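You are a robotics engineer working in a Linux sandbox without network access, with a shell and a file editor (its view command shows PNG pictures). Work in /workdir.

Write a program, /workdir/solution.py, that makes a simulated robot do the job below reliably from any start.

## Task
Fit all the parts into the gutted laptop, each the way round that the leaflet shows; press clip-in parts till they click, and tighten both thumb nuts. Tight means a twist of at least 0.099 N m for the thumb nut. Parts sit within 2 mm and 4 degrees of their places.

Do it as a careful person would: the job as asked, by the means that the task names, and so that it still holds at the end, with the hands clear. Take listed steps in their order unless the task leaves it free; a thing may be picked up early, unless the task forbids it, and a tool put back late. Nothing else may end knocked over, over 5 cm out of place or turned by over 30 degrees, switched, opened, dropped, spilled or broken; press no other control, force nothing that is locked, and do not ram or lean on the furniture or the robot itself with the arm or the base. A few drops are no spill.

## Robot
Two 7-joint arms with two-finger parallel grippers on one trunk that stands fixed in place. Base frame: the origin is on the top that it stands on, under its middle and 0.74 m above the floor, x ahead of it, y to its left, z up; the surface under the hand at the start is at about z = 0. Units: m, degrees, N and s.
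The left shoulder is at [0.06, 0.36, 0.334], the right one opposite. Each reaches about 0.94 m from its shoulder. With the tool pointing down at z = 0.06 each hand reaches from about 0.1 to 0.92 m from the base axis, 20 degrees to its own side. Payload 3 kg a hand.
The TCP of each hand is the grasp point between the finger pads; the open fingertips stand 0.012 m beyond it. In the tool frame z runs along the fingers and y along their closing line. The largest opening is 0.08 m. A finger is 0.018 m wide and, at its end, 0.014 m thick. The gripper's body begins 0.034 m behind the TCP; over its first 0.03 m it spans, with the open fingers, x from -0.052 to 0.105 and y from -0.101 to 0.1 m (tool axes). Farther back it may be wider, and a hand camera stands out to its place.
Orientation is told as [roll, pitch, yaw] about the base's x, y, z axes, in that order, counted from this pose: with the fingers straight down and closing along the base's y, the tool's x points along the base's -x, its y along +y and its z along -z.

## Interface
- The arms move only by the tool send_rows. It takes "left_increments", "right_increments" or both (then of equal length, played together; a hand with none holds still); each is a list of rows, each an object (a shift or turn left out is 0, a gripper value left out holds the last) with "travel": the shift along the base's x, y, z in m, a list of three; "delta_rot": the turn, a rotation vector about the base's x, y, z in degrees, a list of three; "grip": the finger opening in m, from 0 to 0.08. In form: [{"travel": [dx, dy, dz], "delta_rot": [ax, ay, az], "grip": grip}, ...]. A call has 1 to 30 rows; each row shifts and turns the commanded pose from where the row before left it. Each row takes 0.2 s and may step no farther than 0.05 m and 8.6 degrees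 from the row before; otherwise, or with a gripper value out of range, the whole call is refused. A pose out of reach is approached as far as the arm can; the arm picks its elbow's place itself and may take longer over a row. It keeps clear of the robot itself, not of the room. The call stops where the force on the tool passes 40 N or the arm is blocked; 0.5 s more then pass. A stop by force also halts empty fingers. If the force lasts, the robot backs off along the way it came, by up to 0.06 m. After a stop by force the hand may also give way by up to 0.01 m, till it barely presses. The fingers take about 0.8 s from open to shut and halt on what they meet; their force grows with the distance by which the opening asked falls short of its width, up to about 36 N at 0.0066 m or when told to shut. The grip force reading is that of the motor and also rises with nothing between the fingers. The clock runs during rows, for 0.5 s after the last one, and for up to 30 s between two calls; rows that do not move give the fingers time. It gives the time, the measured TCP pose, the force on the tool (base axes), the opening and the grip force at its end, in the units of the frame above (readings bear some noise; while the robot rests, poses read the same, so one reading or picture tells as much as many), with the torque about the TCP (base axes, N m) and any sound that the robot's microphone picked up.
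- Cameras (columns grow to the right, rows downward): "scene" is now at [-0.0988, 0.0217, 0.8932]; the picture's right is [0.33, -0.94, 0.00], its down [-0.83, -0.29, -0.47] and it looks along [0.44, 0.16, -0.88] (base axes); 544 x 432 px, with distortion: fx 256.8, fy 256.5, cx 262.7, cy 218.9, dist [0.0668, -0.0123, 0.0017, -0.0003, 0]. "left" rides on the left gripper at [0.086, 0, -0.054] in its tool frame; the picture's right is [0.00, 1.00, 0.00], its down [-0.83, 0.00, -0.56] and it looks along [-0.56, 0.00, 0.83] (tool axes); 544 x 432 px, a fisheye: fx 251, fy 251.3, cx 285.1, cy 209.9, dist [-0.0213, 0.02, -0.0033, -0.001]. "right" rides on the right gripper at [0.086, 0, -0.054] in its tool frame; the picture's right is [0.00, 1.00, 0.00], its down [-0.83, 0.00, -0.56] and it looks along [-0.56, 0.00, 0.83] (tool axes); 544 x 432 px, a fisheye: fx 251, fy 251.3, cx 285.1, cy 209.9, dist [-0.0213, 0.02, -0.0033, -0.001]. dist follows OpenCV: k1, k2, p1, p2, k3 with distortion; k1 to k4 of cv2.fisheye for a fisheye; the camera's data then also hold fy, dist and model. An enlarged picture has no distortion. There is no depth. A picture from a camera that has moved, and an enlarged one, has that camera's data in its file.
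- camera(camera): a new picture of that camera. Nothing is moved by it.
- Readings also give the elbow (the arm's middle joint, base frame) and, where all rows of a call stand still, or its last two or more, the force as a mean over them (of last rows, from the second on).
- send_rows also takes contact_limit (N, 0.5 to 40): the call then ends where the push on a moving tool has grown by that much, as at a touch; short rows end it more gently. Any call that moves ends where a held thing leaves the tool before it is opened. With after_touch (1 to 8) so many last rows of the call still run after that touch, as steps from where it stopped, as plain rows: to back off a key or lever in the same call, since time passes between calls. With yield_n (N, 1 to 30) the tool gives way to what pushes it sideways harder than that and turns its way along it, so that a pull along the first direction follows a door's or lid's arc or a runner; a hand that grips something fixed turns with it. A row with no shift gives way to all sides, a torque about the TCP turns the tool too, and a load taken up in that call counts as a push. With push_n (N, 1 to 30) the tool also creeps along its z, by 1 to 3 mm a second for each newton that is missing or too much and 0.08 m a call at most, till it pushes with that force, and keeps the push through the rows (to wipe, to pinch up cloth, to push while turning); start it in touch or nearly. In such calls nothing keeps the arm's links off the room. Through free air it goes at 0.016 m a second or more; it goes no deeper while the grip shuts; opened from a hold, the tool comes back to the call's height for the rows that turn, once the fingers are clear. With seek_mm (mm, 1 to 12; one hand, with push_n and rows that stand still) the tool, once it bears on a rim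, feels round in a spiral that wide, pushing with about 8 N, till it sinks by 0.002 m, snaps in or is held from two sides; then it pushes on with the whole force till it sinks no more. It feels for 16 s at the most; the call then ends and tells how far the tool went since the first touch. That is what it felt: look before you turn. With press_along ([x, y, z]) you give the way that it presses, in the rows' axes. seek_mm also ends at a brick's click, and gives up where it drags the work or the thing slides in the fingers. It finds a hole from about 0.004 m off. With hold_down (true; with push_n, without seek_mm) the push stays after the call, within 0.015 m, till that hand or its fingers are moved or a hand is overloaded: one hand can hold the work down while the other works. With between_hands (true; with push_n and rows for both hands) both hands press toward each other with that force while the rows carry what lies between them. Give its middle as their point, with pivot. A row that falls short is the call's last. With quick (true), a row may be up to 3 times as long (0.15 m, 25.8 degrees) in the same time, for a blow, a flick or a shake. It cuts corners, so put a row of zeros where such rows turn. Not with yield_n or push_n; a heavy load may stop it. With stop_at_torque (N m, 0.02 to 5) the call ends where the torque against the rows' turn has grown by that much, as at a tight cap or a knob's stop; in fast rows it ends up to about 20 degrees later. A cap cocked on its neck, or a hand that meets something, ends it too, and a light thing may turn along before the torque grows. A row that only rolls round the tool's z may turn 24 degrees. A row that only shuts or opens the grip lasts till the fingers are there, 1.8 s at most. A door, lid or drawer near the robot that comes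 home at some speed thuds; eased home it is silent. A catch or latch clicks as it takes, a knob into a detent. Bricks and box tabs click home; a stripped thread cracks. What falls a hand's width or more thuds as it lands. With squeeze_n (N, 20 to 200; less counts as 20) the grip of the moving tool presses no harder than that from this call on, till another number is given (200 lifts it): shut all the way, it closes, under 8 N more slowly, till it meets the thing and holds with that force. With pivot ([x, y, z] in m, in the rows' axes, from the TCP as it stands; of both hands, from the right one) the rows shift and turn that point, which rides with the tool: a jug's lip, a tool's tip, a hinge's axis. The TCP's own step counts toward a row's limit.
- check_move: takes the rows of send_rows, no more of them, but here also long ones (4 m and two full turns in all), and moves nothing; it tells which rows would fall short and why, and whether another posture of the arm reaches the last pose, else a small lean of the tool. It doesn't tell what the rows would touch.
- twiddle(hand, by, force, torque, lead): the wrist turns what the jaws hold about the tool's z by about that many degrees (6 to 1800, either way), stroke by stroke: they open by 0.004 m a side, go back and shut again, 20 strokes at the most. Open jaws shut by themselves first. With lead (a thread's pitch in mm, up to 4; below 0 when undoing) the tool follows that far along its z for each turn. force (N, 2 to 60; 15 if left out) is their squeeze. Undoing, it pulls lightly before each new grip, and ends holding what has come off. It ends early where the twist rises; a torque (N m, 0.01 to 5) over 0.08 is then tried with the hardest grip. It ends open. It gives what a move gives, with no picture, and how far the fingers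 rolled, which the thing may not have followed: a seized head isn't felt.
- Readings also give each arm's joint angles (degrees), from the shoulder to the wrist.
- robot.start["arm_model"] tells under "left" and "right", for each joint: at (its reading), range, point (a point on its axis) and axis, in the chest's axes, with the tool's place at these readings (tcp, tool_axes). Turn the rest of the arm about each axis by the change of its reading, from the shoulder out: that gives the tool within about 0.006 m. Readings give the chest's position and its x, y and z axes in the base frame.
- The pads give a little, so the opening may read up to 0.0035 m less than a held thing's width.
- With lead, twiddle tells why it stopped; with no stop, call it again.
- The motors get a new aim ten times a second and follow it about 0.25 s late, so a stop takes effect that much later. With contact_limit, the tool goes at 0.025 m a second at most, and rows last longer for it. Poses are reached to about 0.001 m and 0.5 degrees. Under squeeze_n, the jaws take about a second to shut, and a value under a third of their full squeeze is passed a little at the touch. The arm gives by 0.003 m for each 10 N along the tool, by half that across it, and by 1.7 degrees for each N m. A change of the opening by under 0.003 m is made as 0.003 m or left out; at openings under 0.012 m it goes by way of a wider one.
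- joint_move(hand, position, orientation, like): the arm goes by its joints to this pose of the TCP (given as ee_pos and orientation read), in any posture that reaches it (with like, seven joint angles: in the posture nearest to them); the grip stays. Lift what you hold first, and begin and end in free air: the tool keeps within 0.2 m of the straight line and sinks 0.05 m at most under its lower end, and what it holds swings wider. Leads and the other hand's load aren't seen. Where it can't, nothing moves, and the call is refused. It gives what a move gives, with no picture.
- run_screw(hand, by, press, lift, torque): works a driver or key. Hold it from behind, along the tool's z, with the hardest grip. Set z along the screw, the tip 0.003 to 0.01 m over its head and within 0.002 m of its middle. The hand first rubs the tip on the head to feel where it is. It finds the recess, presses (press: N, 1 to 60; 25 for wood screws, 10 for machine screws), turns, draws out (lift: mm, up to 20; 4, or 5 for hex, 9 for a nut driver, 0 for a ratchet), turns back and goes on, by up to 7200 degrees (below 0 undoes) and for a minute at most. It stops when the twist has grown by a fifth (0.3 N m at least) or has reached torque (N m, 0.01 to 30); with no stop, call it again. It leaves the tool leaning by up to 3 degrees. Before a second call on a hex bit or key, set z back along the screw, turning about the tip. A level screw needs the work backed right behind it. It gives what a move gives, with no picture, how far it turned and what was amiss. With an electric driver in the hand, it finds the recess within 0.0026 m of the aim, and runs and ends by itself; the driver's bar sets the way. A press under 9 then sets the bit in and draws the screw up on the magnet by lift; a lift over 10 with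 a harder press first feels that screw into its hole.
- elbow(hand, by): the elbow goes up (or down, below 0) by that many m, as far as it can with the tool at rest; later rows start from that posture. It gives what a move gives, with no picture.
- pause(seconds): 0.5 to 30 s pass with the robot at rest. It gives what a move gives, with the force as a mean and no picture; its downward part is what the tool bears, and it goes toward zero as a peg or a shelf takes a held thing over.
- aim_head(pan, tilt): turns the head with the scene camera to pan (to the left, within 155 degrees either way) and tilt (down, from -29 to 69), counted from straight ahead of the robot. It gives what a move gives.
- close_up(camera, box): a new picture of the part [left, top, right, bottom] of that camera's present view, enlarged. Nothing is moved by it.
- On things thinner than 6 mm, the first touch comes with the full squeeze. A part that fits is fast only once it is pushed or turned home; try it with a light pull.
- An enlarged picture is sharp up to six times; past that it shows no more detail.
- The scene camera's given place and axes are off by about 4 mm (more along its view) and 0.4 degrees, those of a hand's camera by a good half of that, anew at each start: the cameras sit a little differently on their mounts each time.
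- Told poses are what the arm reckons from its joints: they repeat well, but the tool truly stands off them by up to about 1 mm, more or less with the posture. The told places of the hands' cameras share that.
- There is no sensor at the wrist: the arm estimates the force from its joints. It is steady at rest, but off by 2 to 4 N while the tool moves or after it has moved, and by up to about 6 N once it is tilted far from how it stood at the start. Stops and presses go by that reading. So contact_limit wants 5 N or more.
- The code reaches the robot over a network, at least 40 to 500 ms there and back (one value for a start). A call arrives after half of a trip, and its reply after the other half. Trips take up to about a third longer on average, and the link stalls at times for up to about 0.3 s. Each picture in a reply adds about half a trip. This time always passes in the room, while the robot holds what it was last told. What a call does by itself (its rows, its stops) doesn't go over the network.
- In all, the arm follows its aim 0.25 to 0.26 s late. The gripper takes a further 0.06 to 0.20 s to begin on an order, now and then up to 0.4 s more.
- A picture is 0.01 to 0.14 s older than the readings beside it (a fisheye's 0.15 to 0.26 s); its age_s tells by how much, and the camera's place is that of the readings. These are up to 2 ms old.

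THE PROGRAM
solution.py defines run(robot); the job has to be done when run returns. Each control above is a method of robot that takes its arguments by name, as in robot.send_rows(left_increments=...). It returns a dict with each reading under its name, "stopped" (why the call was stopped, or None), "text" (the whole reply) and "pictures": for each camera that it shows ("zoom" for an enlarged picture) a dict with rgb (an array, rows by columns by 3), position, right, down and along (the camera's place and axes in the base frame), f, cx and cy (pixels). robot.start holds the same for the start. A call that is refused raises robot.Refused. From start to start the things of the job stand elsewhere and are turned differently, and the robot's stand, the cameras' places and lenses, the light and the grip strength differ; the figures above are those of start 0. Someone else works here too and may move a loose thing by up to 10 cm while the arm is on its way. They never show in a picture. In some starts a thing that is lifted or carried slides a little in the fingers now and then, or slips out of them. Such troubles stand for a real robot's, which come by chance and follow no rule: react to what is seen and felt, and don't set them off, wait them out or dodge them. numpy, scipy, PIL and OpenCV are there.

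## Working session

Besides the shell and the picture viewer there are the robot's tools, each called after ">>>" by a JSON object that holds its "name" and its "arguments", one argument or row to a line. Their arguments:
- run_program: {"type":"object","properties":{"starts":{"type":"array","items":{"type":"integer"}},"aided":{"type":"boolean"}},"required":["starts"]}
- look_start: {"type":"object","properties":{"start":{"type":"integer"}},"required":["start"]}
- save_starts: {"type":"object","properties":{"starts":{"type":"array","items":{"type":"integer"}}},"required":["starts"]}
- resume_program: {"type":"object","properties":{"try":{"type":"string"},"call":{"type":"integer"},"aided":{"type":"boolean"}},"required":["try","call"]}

Start 0 reads:
time_s: 0.0
left_ee_pos: [0.5271, 0.4163, 0.2931]
left_orientation: [0.0, 0.0, 0.0]
left_contact_force: [0.0, 0.0, 0.0]
left_wrist_torque: [0.0, 0.0, 0.0]
left_finger_gap: 0.08
left_gripper_force: 0.1
left_joint angles: [-5.5, -10.5, -1.4, 136.6, -0.3, 53.9, -6.7]
left_elbow: [0.0831, 0.3639, 0.66]
right_ee_pos: [0.5792, -0.0402, 0.2976]
right_orientation: [0.0, 0.0, 0.0]
right_contact_force: [0.0, 0.0, 0.0]
right_wrist_torque: [0.0, 0.0, 0.0]
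right_finger_gap: 0.08
right_gripper_force: 0.1
right_joint angles: [27.7, 12.3, 4.2, 107.8, -1.0, 59.9, 32.3]
right_elbow: [0.1881, -0.2862, 0.625]
chest position: [0.0001, 0.0, 0.334]
chest axes: [[1.0, 0.0, 0.0], [0.0, 1.0, 0.0], [0.0, 0.0, 1.0]]
head pan, tilt: [19.5, 62.0]
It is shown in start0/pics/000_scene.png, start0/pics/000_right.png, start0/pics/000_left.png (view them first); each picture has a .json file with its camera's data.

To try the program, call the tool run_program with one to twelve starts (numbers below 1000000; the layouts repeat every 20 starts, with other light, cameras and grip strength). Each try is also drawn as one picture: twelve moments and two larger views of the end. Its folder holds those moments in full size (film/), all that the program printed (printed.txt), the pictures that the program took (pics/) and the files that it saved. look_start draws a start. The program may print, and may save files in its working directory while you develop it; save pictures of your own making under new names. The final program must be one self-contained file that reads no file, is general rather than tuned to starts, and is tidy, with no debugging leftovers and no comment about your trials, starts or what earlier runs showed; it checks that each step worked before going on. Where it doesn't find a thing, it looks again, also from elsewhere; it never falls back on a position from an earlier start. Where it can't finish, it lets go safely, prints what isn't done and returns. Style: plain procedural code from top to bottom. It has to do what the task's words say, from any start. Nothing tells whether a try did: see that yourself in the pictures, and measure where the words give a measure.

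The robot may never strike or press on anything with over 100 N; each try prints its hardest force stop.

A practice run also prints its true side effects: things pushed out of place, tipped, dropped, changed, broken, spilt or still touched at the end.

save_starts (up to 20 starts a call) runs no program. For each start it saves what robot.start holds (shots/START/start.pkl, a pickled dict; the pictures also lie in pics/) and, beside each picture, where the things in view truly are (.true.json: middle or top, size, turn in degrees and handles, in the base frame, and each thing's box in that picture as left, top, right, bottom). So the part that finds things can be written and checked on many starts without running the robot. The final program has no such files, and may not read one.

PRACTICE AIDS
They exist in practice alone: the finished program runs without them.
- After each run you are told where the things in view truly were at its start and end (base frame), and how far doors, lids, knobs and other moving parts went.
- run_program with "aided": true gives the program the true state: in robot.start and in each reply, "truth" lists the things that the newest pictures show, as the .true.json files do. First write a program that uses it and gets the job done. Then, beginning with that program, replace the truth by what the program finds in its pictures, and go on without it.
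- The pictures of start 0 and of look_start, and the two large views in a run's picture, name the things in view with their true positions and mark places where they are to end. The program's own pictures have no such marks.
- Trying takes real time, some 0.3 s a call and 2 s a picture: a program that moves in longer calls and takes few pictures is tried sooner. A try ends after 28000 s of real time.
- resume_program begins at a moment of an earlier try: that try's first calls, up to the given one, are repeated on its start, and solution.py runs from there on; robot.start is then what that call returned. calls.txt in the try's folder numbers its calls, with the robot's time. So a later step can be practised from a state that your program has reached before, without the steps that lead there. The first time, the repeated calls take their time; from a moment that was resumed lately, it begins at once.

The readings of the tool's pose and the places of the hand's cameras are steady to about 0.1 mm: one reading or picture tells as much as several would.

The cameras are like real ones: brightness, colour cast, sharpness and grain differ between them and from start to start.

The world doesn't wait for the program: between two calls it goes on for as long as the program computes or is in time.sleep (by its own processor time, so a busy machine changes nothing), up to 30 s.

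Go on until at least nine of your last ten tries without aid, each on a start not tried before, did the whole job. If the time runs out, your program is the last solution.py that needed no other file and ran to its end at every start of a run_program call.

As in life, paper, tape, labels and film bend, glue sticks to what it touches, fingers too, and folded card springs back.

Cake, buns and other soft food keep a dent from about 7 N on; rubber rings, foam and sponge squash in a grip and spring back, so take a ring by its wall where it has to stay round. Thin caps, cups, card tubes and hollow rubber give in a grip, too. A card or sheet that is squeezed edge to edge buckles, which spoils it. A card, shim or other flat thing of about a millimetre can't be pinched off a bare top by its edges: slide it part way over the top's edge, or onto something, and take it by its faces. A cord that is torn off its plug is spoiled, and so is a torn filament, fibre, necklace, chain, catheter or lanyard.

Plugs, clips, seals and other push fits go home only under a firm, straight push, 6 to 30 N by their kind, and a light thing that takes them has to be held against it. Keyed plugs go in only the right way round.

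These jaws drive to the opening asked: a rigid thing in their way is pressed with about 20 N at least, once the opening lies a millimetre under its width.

```bash
cd /workdir; ls -laR . | head -50; for f in start0/pics/*.json; do echo $f; cat $f; echo; done; nproc; free -g; python3 -c "import cv2, scipy, numpy; print(cv2.__version__, scipy.__version__, numpy.__version__)"
```

```text
.:
total 16
drwxr-xr-x  4 agent agent 4096 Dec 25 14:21 .
drwxr-xr-x 22 root  root  4096 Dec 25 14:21 ..
drwxr-xr-x  2 agent agent 4096 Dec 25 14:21 pics
drwxr-xr-x  3 agent agent 4096 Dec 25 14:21 start0

./pics:
total 8
drwxr-xr-x 2 agent agent 4096 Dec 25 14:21 .
drwxr-xr-x 4 agent agent 4096 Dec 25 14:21 ..

./start0:
total 12
drwxr-xr-x 3 agent agent 4096 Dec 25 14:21 .
drwxr-xr-x 4 agent agent 4096 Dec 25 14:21 ..
drwxr-xr-x 2 agent agent 4096 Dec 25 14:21 pics

./start0/pics:
total 1016
drwxr-xr-x 2 agent agent   4096 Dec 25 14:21 .
drwxr-xr-x 3 agent agent   4096 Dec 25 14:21 ..
-rw-r--r-- 1 agent agent    268 Jan  1  1970 000_left.json
-rw-r--r-- 1 agent agent 371108 Jan  1  1970 000_left.png
-rw-r--r-- 1 agent agent    271 Jan  1  1970 000_right.json
-rw-r--r-- 1 agent agent 319408 Jan  1  1970 000_right.png
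-rw-r--r-- 1 agent agent    276 Jan  1  1970 000_scene.json
-rw-r--r-- 1 agent agent 325054 Jan  1  1970 000_scene.png
start0/pics/000_left.json
{"position": [0.4406, 0.4163, 0.3477], "right": [0.001, 1.0, 0.0019], "down": [0.8274, -0.0019, 0.5615], "along": [0.5615, 0.001, -0.8274], "f": 251.0, "cx": 285.1, "cy": 209.9, "fy": 251.3, "dist": [-0.0213, 0.02, -0.0033, -0.001], "model": "fisheye", "age_s": 0.253}
start0/pics/000_right.json
{"position": [0.4935, -0.0404, 0.3521], "right": [0.0004, 1.0, 0.0021], "down": [0.8277, -0.0015, 0.5612], "along": [0.5612, 0.0016, -0.8277], "f": 251.0, "cx": 285.1, "cy": 209.9, "fy": 251.3, "dist": [-0.0213, 0.02, -0.0033, -0.001], "model": "fisheye", "age_s": 0.186}
start0/pics/000_scene.json
{"position": [-0.0988, 0.0217, 0.8932], "right": [0.334, -0.9426, 0.0], "down": [-0.8319, -0.2948, -0.4701], "along": [0.4431, 0.157, -0.8826], "f": 256.8, "cx": 262.7, "cy": 218.9, "fy": 256.5, "dist": [0.0668, -0.0123, 0.0017, -0.0003, 0], "model": "radial", "age_s": 0.138}
2
               total        used        free      shared  buff/cache   available
Mem:               3           0           3           0           0           3
Swap:              0           0           0
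4.12.0 1.16.1 2.3.5
```

View /workdir/start0/pics/000_scene.png

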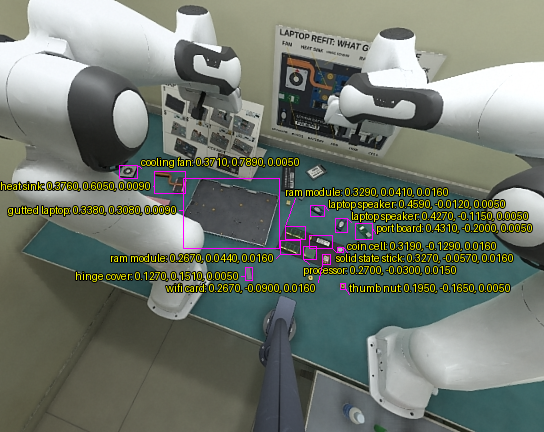

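View /workdir/start0/pics/000_right.png

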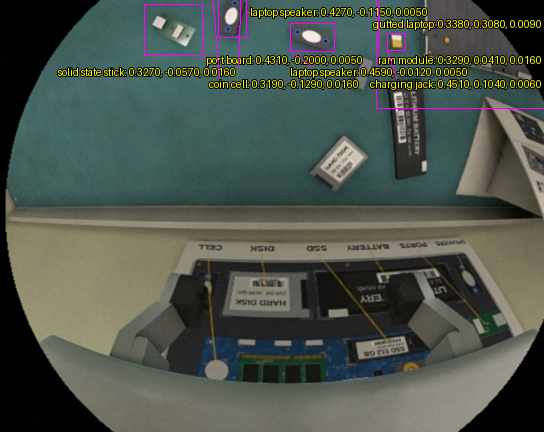

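View /workdir/start0/pics/000_left.png

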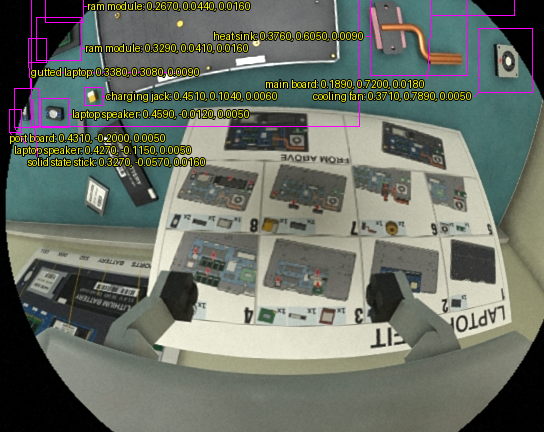

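>>> {"name": "save_starts", "arguments": {
  "starts": [0,1,2,3,4,5,6,7,8,9,10,11,12,13,14,15,16,17,18,19]
}}

```text
shots/0: start.pkl, pics/000_scene.true.json, pics/000_right.true.json, pics/000_left.true.json
shots/1: start.pkl, pics/000_scene.true.json, pics/000_right.true.json, pics/000_left.true.json
shots/2: start.pkl, pics/000_scene.true.json, pics/000_right.true.json, pics/000_left.true.json
shots/3: start.pkl, pics/000_scene.true.json, pics/000_right.true.json, pics/000_left.true.json
shots/4: start.pkl, pics/000_scene.true.json, pics/000_right.true.json, pics/000_left.true.json
shots/5: start.pkl, pics/000_scene.true.json, pics/000_right.true.json, pics/000_left.true.json
shots/6: start.pkl, pics/000_scene.true.json, pics/000_right.true.json, pics/000_left.true.json
shots/7: start.pkl, pics/000_scene.true.json, pics/000_right.true.json, pics/000_left.true.json
shots/8: start.pkl, pics/000_scene.true.json, pics/000_right.true.json, pics/000_left.true.json
shots/9: start.pkl, pics/000_scene.true.json, pics/000_right.true.json, pics/000_left.true.json
shots/10: start.pkl, pics/000_scene.true.json, pics/000_right.true.json, pics/000_left.true.json
shots/11: start.pkl, pics/000_scene.true.json, pics/000_right.true.json, pics/000_left.true.json
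shots/12: start.pkl, pics/000_scene.true.json, pics/000_right.true.json, pics/000_left.true.json
shots/13: start.pkl, pics/000_scene.true.json, pics/000_right.true.json, pics/000_left.true.json
shots/14: start.pkl, pics/000_scene.true.json, pics/000_right.true.json, pics/000_left.true.json
shots/15: start.pkl, pics/000_scene.true.json, pics/000_right.true.json, pics/000_left.true.json
shots/16: start.pkl, pics/000_scene.true.json, pics/000_right.true.json, pics/000_left.true.json
shots/17: start.pkl, pics/000_scene.true.json, pics/000_right.true.json, pics/000_left.true.json
shots/18: start.pkl, pics/000_scene.true.json, pics/000_right.true.json, pics/000_left.true.json
shots/19: start.pkl, pics/000_scene.true.json, pics/000_right.true.json, pics/000_left.true.json
```

>>> {"name": "look_start", "arguments": {
  "start": 0
}}

```text
time_s: 0.0
left_ee_pos: [0.5271, 0.4163, 0.2931]
left_orientation: [0.0, 0.0, 0.0]
left_contact_force: [0.0, 0.0, 0.0]
left_wrist_torque: [0.0, 0.0, 0.0]
left_finger_gap: 0.08
left_gripper_force: 0.1
left_joint angles: [-5.5, -10.5, -1.4, 136.6, -0.3, 53.9, -6.7]
left_elbow: [0.0831, 0.3639, 0.66]
right_ee_pos: [0.5792, -0.0402, 0.2976]
right_orientation: [0.0, 0.0, 0.0]
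right_contact_force: [0.0, 0.0, 0.0]
right_wrist_torque: [0.0, 0.0, 0.0]
right_finger_gap: 0.08
right_gripper_force: 0.1
right_joint angles: [27.7, 12.3, 4.2, 107.8, -1.0, 59.9, 32.3]
right_elbow: [0.1881, -0.2862, 0.625]
chest position: [0.0001, 0.0, 0.334]
chest axes: [[1.0, 0.0, 0.0], [0.0, 1.0, 0.0], [0.0, 0.0, 1.0]]
head pan, tilt: [19.5, 62.0]
pictures: runs/002_start0/pics/000_scene.png, runs/002_start0/pics/000_right.png, runs/002_start0/pics/000_left.png
```

```bash
cd /workdir; ls -R runs shots/0; cat shots/0/pics/000_scene.true.json; echo; cat shots/0/pics/000_right.true.json; echo; cat shots/0/pics/000_left.true.json; python3 -c "
import pickle
d=pickle.load(open('shots/0/start.pkl','rb'))
for k,v in d.items():
    if k=='pictures':
        for c,p in v.items(): print(c,{kk:(vv if kk!='rgb' else vv.shape) for kk,vv in p.items()})
    else: print(k,':',v)
"
```

```text
runs:
002_start0

runs/002_start0:
pics

runs/002_start0/pics:
000_left.json
000_left.png
000_right.json
000_right.png
000_scene.json
000_scene.png

shots/0:
pics
start.pkl

shots/0/pics:
000_left.json
000_left.png
000_left.true.json
000_right.json
000_right.png
000_right.true.json
000_scene.json
000_scene.png
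000_scene.true.json
{"time_s": 0.0, "things": [{"name": "gutted laptop", "centre": [0.338, 0.308, 0.009], "size": [0.34, 0.23, 0.018], "yaw": -85.0, "tilt": 0, "foot_top_z": [0.0, 0.019], "box": [183, 178, 279, 248]}, {"name": "main board", "centre": [0.189, 0.72, 0.018], "size": [0.208, 0.108, 0.017], "yaw": 116.0, "tilt": 0, "foot_top_z": [0.01, 0.027]}, {"name": "heat sink", "centre": [0.376, 0.605, 0.009], "size": [0.131, 0.092, 0.017], "yaw": -77.0, "tilt": 0, "foot_top_z": [0.0, 0.017], "box": [154, 171, 185, 193]}, {"name": "cooling fan", "centre": [0.371, 0.789, 0.005], "size": [0.056, 0.056, 0.01], "yaw": -166.0, "tilt": 0, "foot_top_z": [0.0, 0.01], "box": [119, 165, 137, 178]}, {"name": "port board", "centre": [0.431, -0.2, 0.005], "size": [0.063, 0.028, 0.009], "yaw": 54.0, "tilt": 0, "foot_top_z": [0.0, 0.01], "box": [355, 223, 372, 239]}, {"name": "laptop speaker", "centre": [0.427, -0.115, 0.005], "size": [0.024, 0.05, 0.009], "yaw": -104.0, "tilt": 0, "foot_top_z": [0.0, 0.009], "box": [335, 218, 347, 232]}, {"name": "laptop speaker", "centre": [0.459, -0.012, 0.005], "size": [0.024, 0.05, 0.009], "yaw": -17.0, "tilt": 0, "foot_top_z": [0.0, 0.009], "box": [310, 205, 324, 216]}, {"name": "processor", "centre": [0.27, -0.03, 0.015], "size": [0.038, 0.038, 0.003], "yaw": -93.0, "tilt": 0, "foot_top_z": [0.014, 0.017], "box": [303, 246, 316, 259]}, {"name": "ram module", "centre": [0.267, 0.044, 0.016], "size": [0.068, 0.03, 0.003], "yaw": -93.0, "tilt": 0, "foot_top_z": [0.014, 0.017], "box": [280, 240, 300, 254]}, {"name": "ram module", "centre": [0.329, 0.041, 0.016], "size": [0.068, 0.03, 0.003], "yaw": -93.0, "tilt": 0, "foot_top_z": [0.014, 0.017], "box": [285, 226, 305, 239]}, {"name": "solid state stick", "centre": [0.327, -0.057, 0.016], "size": [0.08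, 0.022, 0.003], "yaw": -93.0, "tilt": 0, "foot_top_z": [0.014, 0.017], "box": [309, 235, 332, 248]}, {"name": "wifi card", "centre": [0.267, -0.09, 0.016], "size": [0.022, 0.03, 0.003], "yaw": -93.0, "tilt": 0, "foot_top_z": [0.014, 0.017], "box": [322, 254, 330, 264]}, {"name": "coin cell", "centre": [0.319, -0.129, 0.016], "size": [0.02, 0.02, 0.003], "yaw": -93.0, "tilt": 0, "foot_top_z": [0.014, 0.017], "box": [337, 247, 343, 252]}, {"name": "thumb nut", "centre": [0.195, -0.165, 0.005], "size": [0.016, 0.016, 0.009], "yaw": 28.0, "tilt": 0, "foot_top_z": [0.0, 0.009], "box": [340, 283, 345, 289]}, {"name": "charging jack", "centre": [0.451, 0.104, 0.006], "size": [0.018, 0.014, 0.011], "yaw": 8.0, "tilt": 0, "foot_top_z": [0.0, 0.011]}, {"name": "hinge cover", "centre": [0.127, 0.151, 0.005], "size": [0.044, 0.016, 0.011], "yaw": -150.0, "tilt": 0, "foot_top_z": [0.0, 0.011], "box": [245, 267, 252, 280]}]}
{"time_s": 0.0, "things": [{"name": "gutted laptop", "centre": [0.338, 0.308, 0.009], "size": [0.34, 0.23, 0.018], "yaw": -85.0, "tilt": 0, "foot_top_z": [0.0, 0.019], "box": [376, -64, 557, 108]}, {"name": "main board", "centre": [0.189, 0.72, 0.018], "size": [0.208, 0.108, 0.017], "yaw": 116.0, "tilt": 0, "foot_top_z": [0.01, 0.027]}, {"name": "heat sink", "centre": [0.376, 0.605, 0.009], "size": [0.131, 0.092, 0.017], "yaw": -77.0, "tilt": 0, "foot_top_z": [0.0, 0.017]}, {"name": "cooling fan", "centre": [0.371, 0.789, 0.005], "size": [0.056, 0.056, 0.01], "yaw": -166.0, "tilt": 0, "foot_top_z": [0.0, 0.01]}, {"name": "port board", "centre": [0.431, -0.2, 0.005], "size": [0.063, 0.028, 0.009], "yaw": 54.0, "tilt": 0, "foot_top_z": [0.0, 0.01], "box": [144, 4, 202, 55]}, {"name": "laptop speaker", "centre": [0.427, -0.115, 0.005], "size": [0.024, 0.05, 0.009],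 "yaw": -104.0, "tilt": 0, "foot_top_z": [0.0, 0.009], "box": [218, -4, 246, 37]}, {"name": "laptop speaker", "centre": [0.459, -0.012, 0.005], "size": [0.024, 0.05, 0.009], "yaw": -17.0, "tilt": 0, "foot_top_z": [0.0, 0.009], "box": [290, 23, 334, 51]}, {"name": "processor", "centre": [0.27, -0.03, 0.015], "size": [0.038, 0.038, 0.003], "yaw": -93.0, "tilt": 0, "foot_top_z": [0.014, 0.017]}, {"name": "ram module", "centre": [0.267, 0.044, 0.016], "size": [0.068, 0.03, 0.003], "yaw": -93.0, "tilt": 0, "foot_top_z": [0.014, 0.017]}, {"name": "ram module", "centre": [0.329, 0.041, 0.016], "size": [0.068, 0.03, 0.003], "yaw": -93.0, "tilt": 0, "foot_top_z": [0.014, 0.017], "box": [323, -61, 388, -30]}, {"name": "solid state stick", "centre": [0.327, -0.057, 0.016], "size": [0.08, 0.022, 0.003], "yaw": -93.0, "tilt": 0, "foot_top_z": [0.014, 0.017], "box": [242, -61, 311, -44]}, {"name": "wifi card", "centre": [0.267, -0.09, 0.016], "size": [0.022, 0.03, 0.003], "yaw": -93.0, "tilt": 0, "foot_top_z": [0.014, 0.017]}, {"name": "coin cell", "centre": [0.319, -0.129, 0.016], "size": [0.02, 0.02, 0.003], "yaw": -93.0, "tilt": 0, "foot_top_z": [0.014, 0.017], "box": [209, -61, 230, -46]}, {"name": "thumb nut", "centre": [0.195, -0.165, 0.005], "size": [0.016, 0.016, 0.009], "yaw": 28.0, "tilt": 0, "foot_top_z": [0.0, 0.009]}, {"name": "charging jack", "centre": [0.451, 0.104, 0.006], "size": [0.018, 0.014, 0.011], "yaw": 8.0, "tilt": 0, "foot_top_z": [0.0, 0.011], "box": [387, 33, 405, 50]}, {"name": "hinge cover", "centre": [0.127, 0.151, 0.005], "size": [0.044, 0.016, 0.011], "yaw": -150.0, "tilt": 0, "foot_top_z": [0.0, 0.011]}]}
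{"time_s": 0.0, "things": [{"name": "gutted laptop", "centre": [0.338, 0.308, 0.009], "size": [0.34, 0.23, 0.018], "yaw": -85.0, "tilt": 0, "foot_top_z": [0.0, 0.019], "box": [31, -72, 359, 126]}, {"name": "main board", "centre": [0.189, 0.72, 0.018], "size": [0.208, 0.108, 0.017], "yaw": 116.0, "tilt": 0, "foot_top_z": [0.01, 0.027], "box": [431, -49, 514, 15]}, {"name": "heat sink", "centre": [0.376, 0.605, 0.009], "size": [0.131, 0.092, 0.017], "yaw": -77.0, "tilt": 0, "foot_top_z": [0.0, 0.017], "box": [370, -3, 467, 75]}, {"name": "cooling fan", "centre": [0.371, 0.789, 0.005], "size": [0.056, 0.056, 0.01], "yaw": -166.0, "tilt": 0, "foot_top_z": [0.0, 0.01], "box": [478, 28, 532, 92]}, {"name": "port board", "centre": [0.431, -0.2, 0.005], "size": [0.063, 0.028, 0.009], "yaw": 54.0, "tilt": 0, "foot_top_z": [0.0, 0.01], "box": [9, 109, 21, 132]}, {"name": "laptop speaker", "centre": [0.427, -0.115, 0.005], "size": [0.024, 0.05, 0.009], "yaw": -104.0, "tilt": 0, "foot_top_z": [0.0, 0.009], "box": [14, 88, 38, 127]}, {"name": "laptop speaker", "centre": [0.459, -0.012, 0.005], "size": [0.024, 0.05, 0.009], "yaw": -17.0, "tilt": 0, "foot_top_z": [0.0, 0.009], "box": [41, 98, 68, 127]}, {"name": "processor", "centre": [0.27, -0.03, 0.015], "size": [0.038, 0.038, 0.003], "yaw": -93.0, "tilt": 0, "foot_top_z": [0.014, 0.017]}, {"name": "ram module", "centre": [0.267, 0.044, 0.016], "size": [0.068, 0.03, 0.003], "yaw": -93.0, "tilt": 0, "foot_top_z": [0.014, 0.017], "box": [45, -17, 83, 22]}, {"name": "ram module", "centre": [0.329, 0.041, 0.016], "size": [0.068, 0.03, 0.003], "yaw": -93.0, "tilt": 0, "foot_top_z": [0.014, 0.017], "box": [36, 17, 81, 60]}, {"name": "solid state stick", "centre": [0.327, -0.057, 0.016], "size": [0.08, 0.022, 0.003], "yaw": -93.0, "tilt": 0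, "foot_top_z": [0.014, 0.017], "box": [28, 38, 46, 62]}, {"name": "wifi card", "centre": [0.267, -0.09, 0.016], "size": [0.022, 0.03, 0.003], "yaw": -93.0, "tilt": 0, "foot_top_z": [0.014, 0.017]}, {"name": "coin cell", "centre": [0.319, -0.129, 0.016], "size": [0.02, 0.02, 0.003], "yaw": -93.0, "tilt": 0, "foot_top_z": [0.014, 0.017]}, {"name": "thumb nut", "centre": [0.195, -0.165, 0.005], "size": [0.016, 0.016, 0.009], "yaw": 28.0, "tilt": 0, "foot_top_z": [0.0, 0.009]}, {"name": "charging jack", "centre": [0.451, 0.104, 0.006], "size": [0.018, 0.014, 0.011], "yaw": 8.0, "tilt": 0, "foot_top_z": [0.0, 0.011], "box": [84, 87, 102, 105]}, {"name": "hinge cover", "centre": [0.127, 0.151, 0.005], "size": [0.044, 0.016, 0.011], "yaw": -150.0, "tilt": 0, "foot_top_z": [0.0, 0.011]}]}stopped : None
text : time_s: 0.0
left_ee_pos: [0.5271, 0.4163, 0.2931]
left_orientation: [0.0, 0.0, 0.0]
left_contact_force: [0.0, 0.0, 0.0]
left_wrist_torque: [0.0, 0.0, 0.0]
left_finger_gap: 0.08
left_gripper_force: 0.1
left_joint angles: [-5.5, -10.5, -1.4, 136.6, -0.3, 53.9, -6.7]
left_elbow: [0.0831, 0.3639, 0.66]
right_ee_pos: [0.5792, -0.0402, 0.2976]
right_orientation: [0.0, 0.0, 0.0]
right_contact_force: [0.0, 0.0, 0.0]
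right_wrist_torque: [0.0, 0.0, 0.0]
right_finger_gap: 0.08
right_gripper_force: 0.1
right_joint angles: [27.7, 12.3, 4.2, 107.8, -1.0, 59.9, 32.3]
right_elbow: [0.1881, -0.2862, 0.625]
chest position: [0.0001, 0.0, 0.334]
chest axes: [[1.0, 0.0, 0.0], [0.0, 1.0, 0.0], [0.0, 0.0, 1.0]]
head pan, tilt: [19.5, 62.0]
time_s : 0.0
left_ee_pos : [0.5271, 0.4163, 0.2931]
left_orientation : [0.0, 0.0, 0.0]
left_contact_force : [0.0, 0.0, 0.0]
left_wrist_torque : [0.0, 0.0, 0.0]
left_finger_gap : 0.08
left_gripper_force : 0.1
left_joint angles : [-5.5, -10.5, -1.4, 136.6, -0.3, 53.9, -6.7]
left_elbow : [0.0831, 0.3639, 0.66]
right_ee_pos : [0.5792, -0.0402, 0.2976]
right_orientation : [0.0, 0.0, 0.0]
right_contact_force : [0.0, 0.0, 0.0]
right_wrist_torque : [0.0, 0.0, 0.0]
right_finger_gap : 0.08
right_gripper_force : 0.1
right_joint angles : [27.7, 12.3, 4.2, 107.8, -1.0, 59.9, 32.3]
right_elbow : [0.1881, -0.2862, 0.625]
chest position : [0.0001, 0.0, 0.334]
chest axes : [[1.0, 0.0, 0.0], [0.0, 1.0, 0.0], [0.0, 0.0, 1.0]]
head pan, tilt : [19.5, 62.0]
scene {'position': array([-0.0988,  0.0217,  0.8932]), 'right': array([ 0.334 , -0.9426,  0.    ]), 'down': array([-0.8319, -0.2948, -0.4701]), 'along': array([ 0.4431,  0.157 , -0.8826]), 'f': 256.8, 'cx': 262.7, 'cy': 218.9, 'fy': 256.5, 'dist': array([ 0.0668, -0.0123,  0.0017, -0.0003,  0.    ]), 'model': 'radial', 'age_s': 0.138, 'rgb': (432, 544, 3)}
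right {'position': array([ 0.4935, -0.0404,  0.3521]), 'right': array([4.0e-04, 1.0e+00, 2.1e-03]), 'down': array([ 0.8277, -0.0015,  0.5612]), 'along': array([ 0.5612,  0.0016, -0.8277]), 'f': 251.0, 'cx': 285.1, 'cy': 209.9, 'fy': 251.3, 'dist': array([-0.0213,  0.02  , -0.0033, -0.001 ]), 'model': 'fisheye', 'age_s': 0.186, 'rgb': (432, 544, 3)}
left {'position': array([0.4406, 0.4163, 0.3477]), 'right': array([0.001 , 1.    , 0.0019]), 'down': array([ 0.8274, -0.0019,  0.5615]), 'along': array([ 0.5615,  0.001 , -0.8274]), 'f': 251.0, 'cx': 285.1, 'cy': 209.9, 'fy': 251.3, 'dist': array([-0.0213,  0.02  , -0.0033, -0.001 ]), 'model': 'fisheye', 'age_s': 0.253, 'rgb': (432, 544, 3)}
arm_model : {'left': {'at': [-5.47, -10.55, -1.36, 136.65, -0.33, 53.85, -6.66], 'range': [[-164.0, 164.0], [-99.0, 99.0], [-164.0, 164.0], [6.0, 174.0], [-164.0, 164.0], [-33.0, 179.0], [-209.0, 119.0]], 'point': [[0.06, 0.36, 0.0], [0.06, 0.36, 0.0], [0.0024, 0.3545, 0.3107], [0.0829, 0.3642, 0.3258], [0.4394, 0.406, 0.1662], [0.4394, 0.406, 0.1662], [0.5269, 0.4162, 0.0592]], 'axis': [[0.0, 0.0, -1.0], [-0.0954, 0.9954, 0.0], [0.1822, 0.0175, -0.9831], [-0.1185, 0.9929, -0.0043], [-0.8025, -0.0932, 0.5893], [-0.1151, 0.9934, 0.0003], [-0.0007, -0.0004, 1.0]], 'slides': [False, False, False, False, False, False, False], 'tcp': [0.5269, 0.4162, -0.0408], 'tool_axes': [[-1.0, 0.0009, -0.0007], [0.0009, 1.0, 0.0004], [0.0007, 0.0004, -1.0]]}, 'right': {'at': [27.71, 12.3, 4.2, 107.75, -1.03, 59.94, 32.33], 'range': [[-164.0, 164.0], [-99.0, 99.0], [-164.0, 164.0], [6.0, 174.0], [-164.0, 164.0], [-33.0, 179.0], [-209.0, 119.0]], 'point': [[0.06, -0.36, 0.0], [0.06, -0.36, 0.0], [0.1196, -0.3287, 0.3088], [0.188, -0.286, 0.2912], [0.5046, -0.0874, 0.1705], [0.5046, -0.0874, 0.1705], [0.579, -0.0402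, 0.0636]], 'axis': [[0.0, 0.0, 1.0], [-0.4649, 0.8853, 0.0], [0.1887, 0.0991, 0.977], [-0.5271, 0.8497, 0.0156], [0.7316, 0.463, -0.5003], [-0.5348, 0.845, 0.0], [0.0006, 0.0004, -1.0]], 'slides': [False, False, False, False, False, False, False], 'tcp': [0.5791, -0.0402, -0.0364], 'tool_axes': [[-1.0, 0.0, -0.0006], [0.0, 1.0, 0.0004], [0.0006, 0.0004, -1.0]]}}
```

```bash
cd /workdir; python3 -c "
import json,glob
for s in range(20):
    th={}
    for c in ['scene','left','right']:
        d=json.load(open(f'shots/{s}/pics/000_{c}.true.json'))
        for t in d['things']:
            th[(t['name'],tuple(t['centre']))]=t
    print('START',s)
    for k,t in sorted(th.items()):
        print('   ',t['name'],t['centre'],t['size'],t['yaw'],t['foot_top_z'], {k:v for k,v in t.items() if k not in ('name','centre','size','yaw','foot_top_z','box','tilt')} or '')
" | head -150
python3 -c "
import cv2,numpy as np
ims=[cv2.imread(f'/workdir/shots/{s}/pics/000_scene.png') for s in range(20)]
for k in range(0,20,6):
    g=ims[k:k+6]
    while len(g)<6: g.append(np.zeros_like(ims[0]))
    cv2.imwrite(f'/workdir/pics/m{k}.png',np.vstack([np.hstack(g[:3]),np.hstack(g[3:])]))
"
```

```text
START 0
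    charging jack [0.451, 0.104, 0.006] [0.018, 0.014, 0.011] 8.0 [0.0, 0.011] 
    coin cell [0.319, -0.129, 0.016] [0.02, 0.02, 0.003] -93.0 [0.014, 0.017] 
    cooling fan [0.371, 0.789, 0.005] [0.056, 0.056, 0.01] -166.0 [0.0, 0.01] 
    gutted laptop [0.338, 0.308, 0.009] [0.34, 0.23, 0.018] -85.0 [0.0, 0.019] 
    heat sink [0.376, 0.605, 0.009] [0.131, 0.092, 0.017] -77.0 [0.0, 0.017] 
    hinge cover [0.127, 0.151, 0.005] [0.044, 0.016, 0.011] -150.0 [0.0, 0.011] 
    laptop speaker [0.427, -0.115, 0.005] [0.024, 0.05, 0.009] -104.0 [0.0, 0.009] 
    laptop speaker [0.459, -0.012, 0.005] [0.024, 0.05, 0.009] -17.0 [0.0, 0.009] 
    main board [0.189, 0.72, 0.018] [0.208, 0.108, 0.017] 116.0 [0.01, 0.027] 
    port board [0.431, -0.2, 0.005] [0.063, 0.028, 0.009] 54.0 [0.0, 0.01] 
    processor [0.27, -0.03, 0.015] [0.038, 0.038, 0.003] -93.0 [0.014, 0.017] 
    ram module [0.267, 0.044, 0.016] [0.068, 0.03, 0.003] -93.0 [0.014, 0.017] 
    ram module [0.329, 0.041, 0.016] [0.068, 0.03, 0.003] -93.0 [0.014, 0.017] 
    solid state stick [0.327, -0.057, 0.016] [0.08, 0.022, 0.003] -93.0 [0.014, 0.017] 
    thumb nut [0.195, -0.165, 0.005] [0.016, 0.016, 0.009] 28.0 [0.0, 0.009] 
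    wifi card [0.267, -0.09, 0.016] [0.022, 0.03, 0.003] -93.0 [0.014, 0.017] 
START 1
    coin cell [0.233, -0.252, 0.016] [0.02, 0.02, 0.003] -66.0 [0.014, 0.017] 
    cooling fan [0.319, 0.701, 0.005] [0.056, 0.056, 0.01] -114.0 [0.0, 0.01] 
    gutted laptop [0.296, 0.153, 0.009] [0.34, 0.23, 0.018] -93.0 [0.0, 0.019] 
    heat sink [0.379, 0.459, 0.009] [0.131, 0.092, 0.017] -79.0 [0.0, 0.017] 
    hinge cover [0.443, -0.186, 0.005] [0.044, 0.016, 0.011] 112.0 [0.0, 0.011] 
    laptop speaker [0.359, -0.115, 0.005] [0.024, 0.05, 0.009] 141.0 [0.0, 0.009] 
    laptop speaker [0.555, -0.175, 0.005] [0.024, 0.05, 0.009] -68.0 [0.0, 0.009] 
    main board [0.177, 0.535, 0.018] [0.208, 0.108, 0.017] -169.0 [0.01, 0.027] 
    port board [0.524, -0.017, 0.005] [0.063, 0.028, 0.009] 170.0 [0.0, 0.01] 
    processor [0.145, -0.186, 0.015] [0.038, 0.038, 0.003] -66.0 [0.014, 0.017] 
    ram module [0.11, -0.121, 0.016] [0.068, 0.03, 0.003] -66.0 [0.014, 0.017] 
    ram module [0.167, -0.096, 0.016] [0.068, 0.03, 0.003] -66.0 [0.014, 0.017] 
    solid state stick [0.208, -0.185, 0.016] [0.08, 0.022, 0.003] -66.0 [0.014, 0.017] 
    thumb nut [0.384, -0.172, 0.005] [0.016, 0.016, 0.009] 27.0 [0.0, 0.009] 
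    thumb nut [0.446, -0.064, 0.005] [0.016, 0.016, 0.009] -48.0 [0.0, 0.009] 
    wifi card [0.169, -0.241, 0.016] [0.022, 0.03, 0.003] -66.0 [0.014, 0.017] 
START 2
    charging jack [0.18, -0.006, 0.006] [0.018, 0.014, 0.011] 133.0 [0.0, 0.011] 
    coin cell [0.299, -0.216, 0.016] [0.02, 0.02, 0.003] -91.0 [0.014, 0.017] 
    gutted laptop [0.315, 0.211, 0.009] [0.34, 0.23, 0.018] -88.0 [0.0, 0.019] 
    heat sink [0.417, 0.508, 0.009] [0.131, 0.092, 0.017] -125.0 [0.0, 0.017] 
    hinge cover [0.407, -0.112, 0.005] [0.044, 0.016, 0.011] 74.0 [0.0, 0.011] 
    laptop speaker [0.503, 0.012, 0.005] [0.024, 0.05, 0.009] 105.0 [0.0, 0.009] 
    laptop speaker [0.658, -0.126, 0.005] [0.024, 0.05, 0.009] 117.0 [0.0, 0.009] 
    main board [0.353, 0.708, 0.017] [0.208, 0.108, 0.017] 1.0 [0.0, 0.034] 
    port board [0.65, -0.04, 0.005] [0.063, 0.028, 0.009] 178.0 [0.0, 0.01] 
    processor [0.247, -0.118, 0.015] [0.038, 0.038, 0.003] -91.0 [0.014, 0.017] 
    ram module [0.243, -0.044, 0.016] [0.068, 0.03, 0.003] -91.0 [0.014, 0.017] 
    ram module [0.305, -0.046, 0.016] [0.068, 0.03, 0.003] -91.0 [0.014, 0.017] 
    solid state stick [0.305, -0.144, 0.016] [0.08, 0.022, 0.003] -91.0 [0.014, 0.017] 
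    thumb nut [0.132, 0.273, 0.005] [0.016, 0.016, 0.009] -169.0 [0.0, 0.009] 
    thumb nut [0.513, 0.163, 0.005] [0.016, 0.016, 0.009] -116.0 [0.0, 0.009] 
    wifi card [0.246, -0.178, 0.016] [0.022, 0.03, 0.003] -91.0 [0.014, 0.017] 
START 3
    charging jack [0.525, 0.044, 0.006] [0.018, 0.014, 0.011] -143.0 [0.0, 0.011] 
    coin cell [0.307, -0.122, 0.016] [0.02, 0.02, 0.003] -89.0 [0.014, 0.017] 
    cooling fan [0.395, 0.715, 0.005] [0.056, 0.056, 0.01] -86.0 [0.0, 0.01] 
    gutted laptop [0.313, 0.307, 0.009] [0.34, 0.23, 0.018] -84.0 [0.0, 0.019] 
    heat sink [0.399, 0.591, 0.009] [0.131, 0.092, 0.017] -76.0 [0.0, 0.017] 
    laptop speaker [0.474, -0.061, 0.005] [0.024, 0.05, 0.009] -111.0 [0.0, 0.009] 
    laptop speaker [0.672, 0.173, 0.005] [0.024, 0.05, 0.009] 44.0 [0.0, 0.009] 
    main board [0.37, 0.798, 0.015] [0.208, 0.108, 0.017] -62.0 [0.0, 0.03] 
    port board [0.19, -0.179, 0.005] [0.063, 0.028, 0.009] -180.0 [0.0, 0.01] 
    processor [0.252, -0.027, 0.015] [0.038, 0.038, 0.003] -89.0 [0.014, 0.017] 
    ram module [0.244, 0.047, 0.016] [0.068, 0.03, 0.003] -89.0 [0.014, 0.017] 
    ram module [0.306, 0.048, 0.016] [0.068, 0.03, 0.003] -89.0 [0.014, 0.017] 
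    solid state stick [0.31, -0.05, 0.016] [0.08, 0.022, 0.003] -89.0 [0.014, 0.017] 
    thumb nut [0.391, -0.169, 0.005] [0.016, 0.016, 0.009] 146.0 [0.0, 0.009] 
    thumb nut [0.564, 0.029, 0.005] [0.016, 0.016, 0.009] 115.0 [0.0, 0.009] 
    wifi card [0.253, -0.087, 0.016] [0.022, 0.03, 0.003] -89.0 [0.014, 0.017] 
START 4
    charging jack [0.651, -0.182, 0.006] [0.018, 0.014, 0.011] 57.0 [0.0, 0.011] 
    coin cell [0.282, -0.248, 0.016] [0.02, 0.02, 0.003] -94.0 [0.014, 0.017] 
    cooling fan [0.569, 0.655, 0.005] [0.056, 0.056, 0.01] 179.0 [0.0, 0.01] 
    gutted laptop [0.311, 0.165, 0.009] [0.34, 0.23, 0.018] -94.0 [0.0, 0.019] 
    heat sink [0.41, 0.435, 0.009] [0.131, 0.092, 0.017] -90.0 [0.0, 0.017] 
    laptop speaker [0.385, -0.123, 0.005] [0.024, 0.05, 0.009] -72.0 [0.0, 0.009] 
    laptop speaker [0.573, -0.117, 0.005] [0.024, 0.05, 0.009] -97.0 [0.0, 0.009] 
    main board [0.307, 0.627, 0.014] [0.208, 0.108, 0.017] -21.0 [0.0, 0.027] 
    port board [0.564, 0.02, 0.005] [0.063, 0.028, 0.009] 19.0 [0.0, 0.01] 
    processor [0.234, -0.148, 0.015] [0.038, 0.038, 0.003] -94.0 [0.014, 0.017] 
    ram module [0.233, -0.074, 0.016] [0.068, 0.03, 0.003] -94.0 [0.014, 0.017] 
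    ram module [0.294, -0.078, 0.016] [0.068, 0.03, 0.003] -94.0 [0.014, 0.017] 
    solid state stick [0.29, -0.176, 0.016] [0.08, 0.022, 0.003] -94.0 [0.014, 0.017] 
    thumb nut [0.155, -0.176, 0.005] [0.016, 0.016, 0.009] 170.0 [0.0, 0.009] 
    thumb nut [0.348, -0.046, 0.005] [0.016, 0.016, 0.009] -68.0 [0.0, 0.009] 
    wifi card [0.23, -0.208, 0.016] [0.022, 0.03, 0.003] -94.0 [0.014, 0.017] 
START 5
    charging jack [0.273, -0.175, 0.006] [0.018, 0.014, 0.011] 55.0 [0.0, 0.011] 
    coin cell [0.299, -0.114, 0.016] [0.02, 0.02, 0.003] -93.0 [0.014, 0.017] 
    cooling fan [0.449, 0.771, 0.005] [0.056, 0.056, 0.01] 24.0 [0.0, 0.01] 
    gutted laptop [0.359, 0.304, 0.009] [0.34, 0.23, 0.018] -89.0 [0.0, 0.019] 
    heat sink [0.411, 0.62, 0.009] [0.131, 0.092, 0.017] -107.0 [0.0, 0.017] 
    laptop speaker [0.459, -0.183, 0.005] [0.024, 0.05, 0.009] 147.0 [0.0, 0.009] 
    laptop speaker [0.569, 0.282, 0.005] [0.024, 0.05, 0.009] -108.0 [0.0, 0.009] 
    main board [0.268, 0.786, 0.009] [0.208, 0.108, 0.017] -8.0 [0.0, 0.017] 
    port board [0.503, -0.081, 0.005] [0.063, 0.028, 0.009] 82.0 [0.0, 0.01] 
    processor [0.251, -0.015, 0.015] [0.038, 0.038, 0.003] -93.0 [0.014, 0.017] 
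    ram module [0.25, 0.06, 0.016] [0.068, 0.03, 0.003] -93.0 [0.014, 0.017] 
    ram module [0.312, 0.056, 0.016] [0.068, 0.03, 0.003] -93.0 [0.014, 0.017] 
    solid state stick [0.308, -0.042, 0.016] [0.08, 0.022, 0.003] -93.0 [0.014, 0.017] 
    thumb nut [0.103, 0.054, 0.005] [0.016, 0.016, 0.009] 43.0 [0.0, 0.009] 
    thumb nut [0.171, 0.015, 0.005] [0.016, 0.016, 0.009] -130.0 [0.0, 0.009] 
    wifi card [0.248, -0.074, 0.016] [0.022, 0.03, 0.003] -93.0 [0.014, 0.017] 
START 6
    charging jack [0.643, -0.085, 0.006] [0.018, 0.014, 0.011] -124.0 [0.0, 0.011] 
    coin cell [0.314, -0.22, 0.016] [0.02, 0.02, 0.003] -94.0 [0.014, 0.017] 
    cooling fan [0.4, 0.6, 0.005] [0.056, 0.056, 0.01] -94.0 [0.0, 0.01] 
    gutted laptop [0.331, 0.196, 0.009] [0.34, 0.23, 0.018] -90.0 [0.0, 0.019] 
    heat sink [0.413, 0.459, 0.009] [0.131, 0.092, 0.017] -99.0 [0.0, 0.017] 
    laptop speaker [0.42, -0.231, 0.005] [0.024, 0.05, 0.009] -46.0 [0.0, 0.009] 
    laptop speaker [0.646, -0.005, 0.005] [0.024, 0.05, 0.009] 156.0 [0.0, 0.009] 
    main board [0.375, 0.692, 0.015] [0.208, 0.108, 0.017] 93.0 [0.0, 0.03] 
    port board [0.532, -0.238, 0.005] [0.063, 0.028, 0.009] -174.0 [0.0, 0.01] 
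    processor [0.266, -0.12, 0.015] [0.038, 0.038, 0.003] -94.0 [0.014, 0.017] 
    ram module [0.266, -0.046, 0.016] [0.068, 0.03, 0.003] -94.0 [0.014, 0.017] 
    ram module [0.327, -0.05, 0.016] [0.068, 0.03, 0.003] -94.0 [0.014, 0.017] 
    solid state stick [0.323, -0.148, 0.016] [0.08, 0.022, 0.003] -94.0 [0.014, 0.017] 
    thumb nut [0.051, -0.222, 0.005] [0.016, 0.016, 0.009] 71.0 [0.0, 0.009] 
    thumb nut [0.574, 0.012, 0.005] [0.016, 0.016, 0.009] -36.0 [0.0, 0.009] 
    wifi card [0.262, -0.18, 0.016] [0.022, 0.03, 0.003] -94.0 [0.014, 0.017] 
START 7
    charging jack [0.184, 0.059, 0.006] [0.018, 0.014, 0.011] 53.0 [0.0, 0.011] 
    coin cell [0.303, -0.008, 0.016] [0.02, 0.02, 0.003] -90.0 [0.014, 0.017] 
    cooling fan [0.445, 0.82, 0.005] [0.056, 0.056, 0.01] 88.0 [0.0, 0.01] 
    gutted laptop [0.331, 0.413, 0.009] [0.34, 0.23, 0.018] -91.0 [0.0, 0.019] 
    heat sink [0.432, 0.68, 0.009] [0.131, 0.092, 0.017] -84.0 [0.0, 0.017] 
    laptop speaker [0.095, 0.031, 0.005] [0.024, 0.05, 0.009] -57.0 [0.0, 0.009] 
    laptop speaker [0.44, 0.046, 0.005] [0.024, 0.05, 0.009] -145.0 [0.0, 0.009] 
    main board [0.082, 0.645, 0.009] [0.208, 0.108, 0.017] -97.0 [0.0, 0.017] 
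    port board [0.339, -0.066, 0.005] [0.063, 0.028, 0.009] -7.0 [0.0, 0.01] 
    processor [0.249, 0.088, 0.015] [0.038, 0.038, 0.003] -90.0 [0.014, 0.017] 
    ram module [0.243, 0.162, 0.016] [0.068, 0.03, 0.003] -90.0 [0.014, 0.017] 
    ram module [0.305, 0.162, 0.016] [0.068, 0.03, 0.003] -90.0 [0.014, 0.017] 
    solid state stick [0.307, 0.064, 0.016] [0.08, 0.022, 0.003] -90.0 [0.014, 0.017] 
    thumb nut [0.128, 0.215, 0.005] [0.016, 0.016, 0.009] -151.0 [0.0, 0.009] 
    thumb nut [0.606, -0.012, 0.005] [0.016, 0.016, 0.009] -149.0 [0.0, 0.009] 
    wifi card [0.249, 0.028, 0.016] [0.022, 0.03, 0.003] -90.0 [0.014, 0.017] 
START 8
    charging jack [0.397, -0.039, 0.006] [0.018, 0.014, 0.011] -176.0 [0.0, 0.011] 
    coin cell [0.26, -0.229, 0.016] [0.02, 0.02, 0.003] -91.0 [0.014, 0.017] 
    gutted laptop [0.295, 0.211, 0.009] [0.34, 0.23, 0.018] -89.0 [0.0, 0.019] 
    heat sink [0.372, 0.48, 0.009] [0.131, 0.092, 0.017] -80.0 [0.0, 0.017] 
    hinge cover [0.299, -0.292, 0.005] [0.044, 0.016, 0.011] 134.0 [0.0, 0.011] 
    hinge cover [0.355, 0.007, 0.005] [0.044, 0.016, 0.011] 179.0 [0.0, 0.011] 
    laptop speaker [0.111, 0.123, 0.005] [0.024, 0.05, 0.009] 19.0 [0.0, 0.009] 
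    laptop speaker [0.474, -0.062, 0.005] [0.024, 0.05, 0.009] 118.0 [0.0, 0.009] 
    port board [0.448, -0.158, 0.005] [0.063, 0.028, 0.009] 58.0 [0.0, 0.01] 
    processor [0.207, -0.132, 0.015] [0.038, 0.038, 0.003] -91.0 [0.014, 0.017] 
    ram module [0.202, -0.058, 0.016] [0.068, 0.03, 0.003] -91.0 [0.014, 0.017] 
    ram module [0.264, -0.059, 0.016] [0.068, 0.03, 0.003] -91.0 [0.014, 0.017] 
    slim hard disk [0.445, -0.276, 0.004] [0.078, 0.054, 0.008] 87.0 [0.0, 0.008] Traceback (most recent call last):
  File "<string>", line 11, in <module>
    print('   ',t['name'],t['centre'],t['size'],t['yaw'],t['foot_top_z'], {k:v for k,v in t.items() if k not in ('name','centre','size','yaw','foot_top_z','box','tilt')} or '')
    ~~~~~^^^^^^^^^^^^^^^^^^^^^^^^^^^^^^^^^^^^^^^^^^^^^^^^^^^^^^^^^^^^^^^^^^^^^^^^^^^^^^^^^^^^^^^^^^^^^^^^^^^^^^^^^^^^^^^^^^^^^^^^^^^^^^^^^^^^^^^^^^^^^^^^^^^^^^^^^^^^^^^^^^^^^^^
BrokenPipeError: [Errno 32] Broken pipe
```

View /workdir/pics/m0.png

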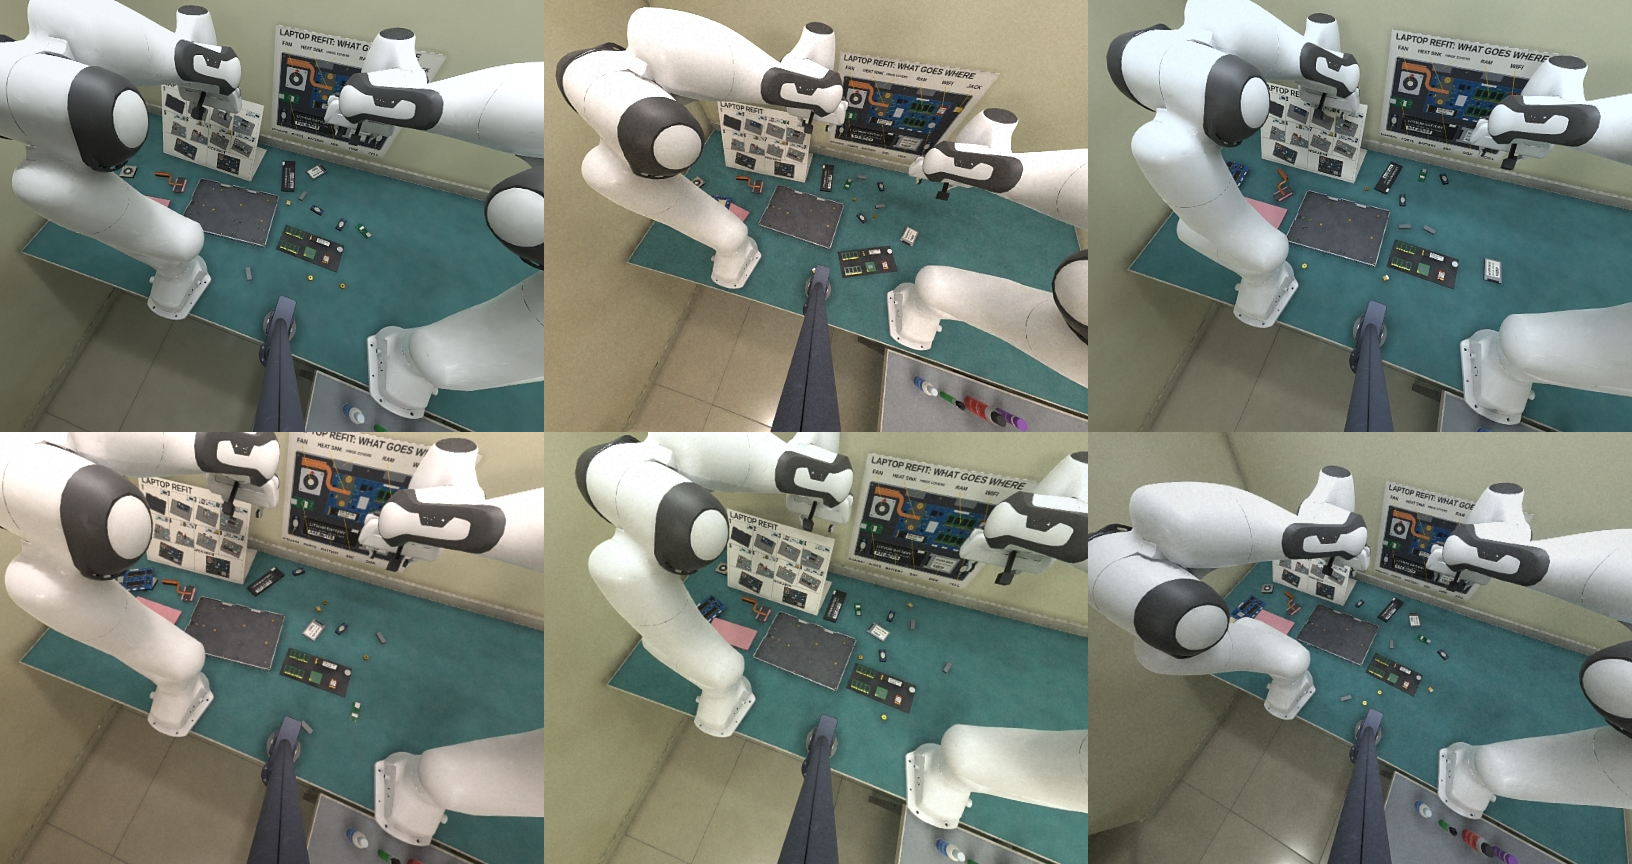

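```bash
cd /workdir; cat > solution.py <<'EOF'
import numpy as np, os, sys, json
from scipy.spatial.transform import Rotation as R

def run(robot):
    print(os.getcwd(), os.listdir('.'), sys.version, os.path.exists('/workdir/shots'), os.cpu_count())
    try:
        import torch; print('torch')
    except Exception as e: print(e)
    s = robot.start
    print(json.dumps(s.get('truth'))[:6000])
    r = robot.send_rows(left_increments=[{"travel":[-0.03,-0.0,0.005]}]*6, right_increments=[{"travel":[-0.03,-0.04,0.005]}]*6)
    print(r['text'])
    print(r.keys(), r['pictures'].keys())
    r = robot.camera(camera='left')
    print(r['text'])
    print(r.keys(), r['pictures'].keys())
    r = robot.close_up(camera='left', box=[150,150,450,380])
    print(r['text'])
    print({k:(v if k!='rgb' else v.shape) for k,v in r['pictures']['zoom'].items()})
    r = robot.close_up(camera='scene', box=[150,70,280,190])
    r = robot.close_up(camera='scene', box=[265,20,445,165])
    r = robot.close_up(camera='scene', box=[180,170,290,255])
    r = robot.close_up(camera='scene', box=[270,195,390,290])
    print(json.dumps(r.get('truth'))[:6000])
EOF
```

```text
(no output)
```

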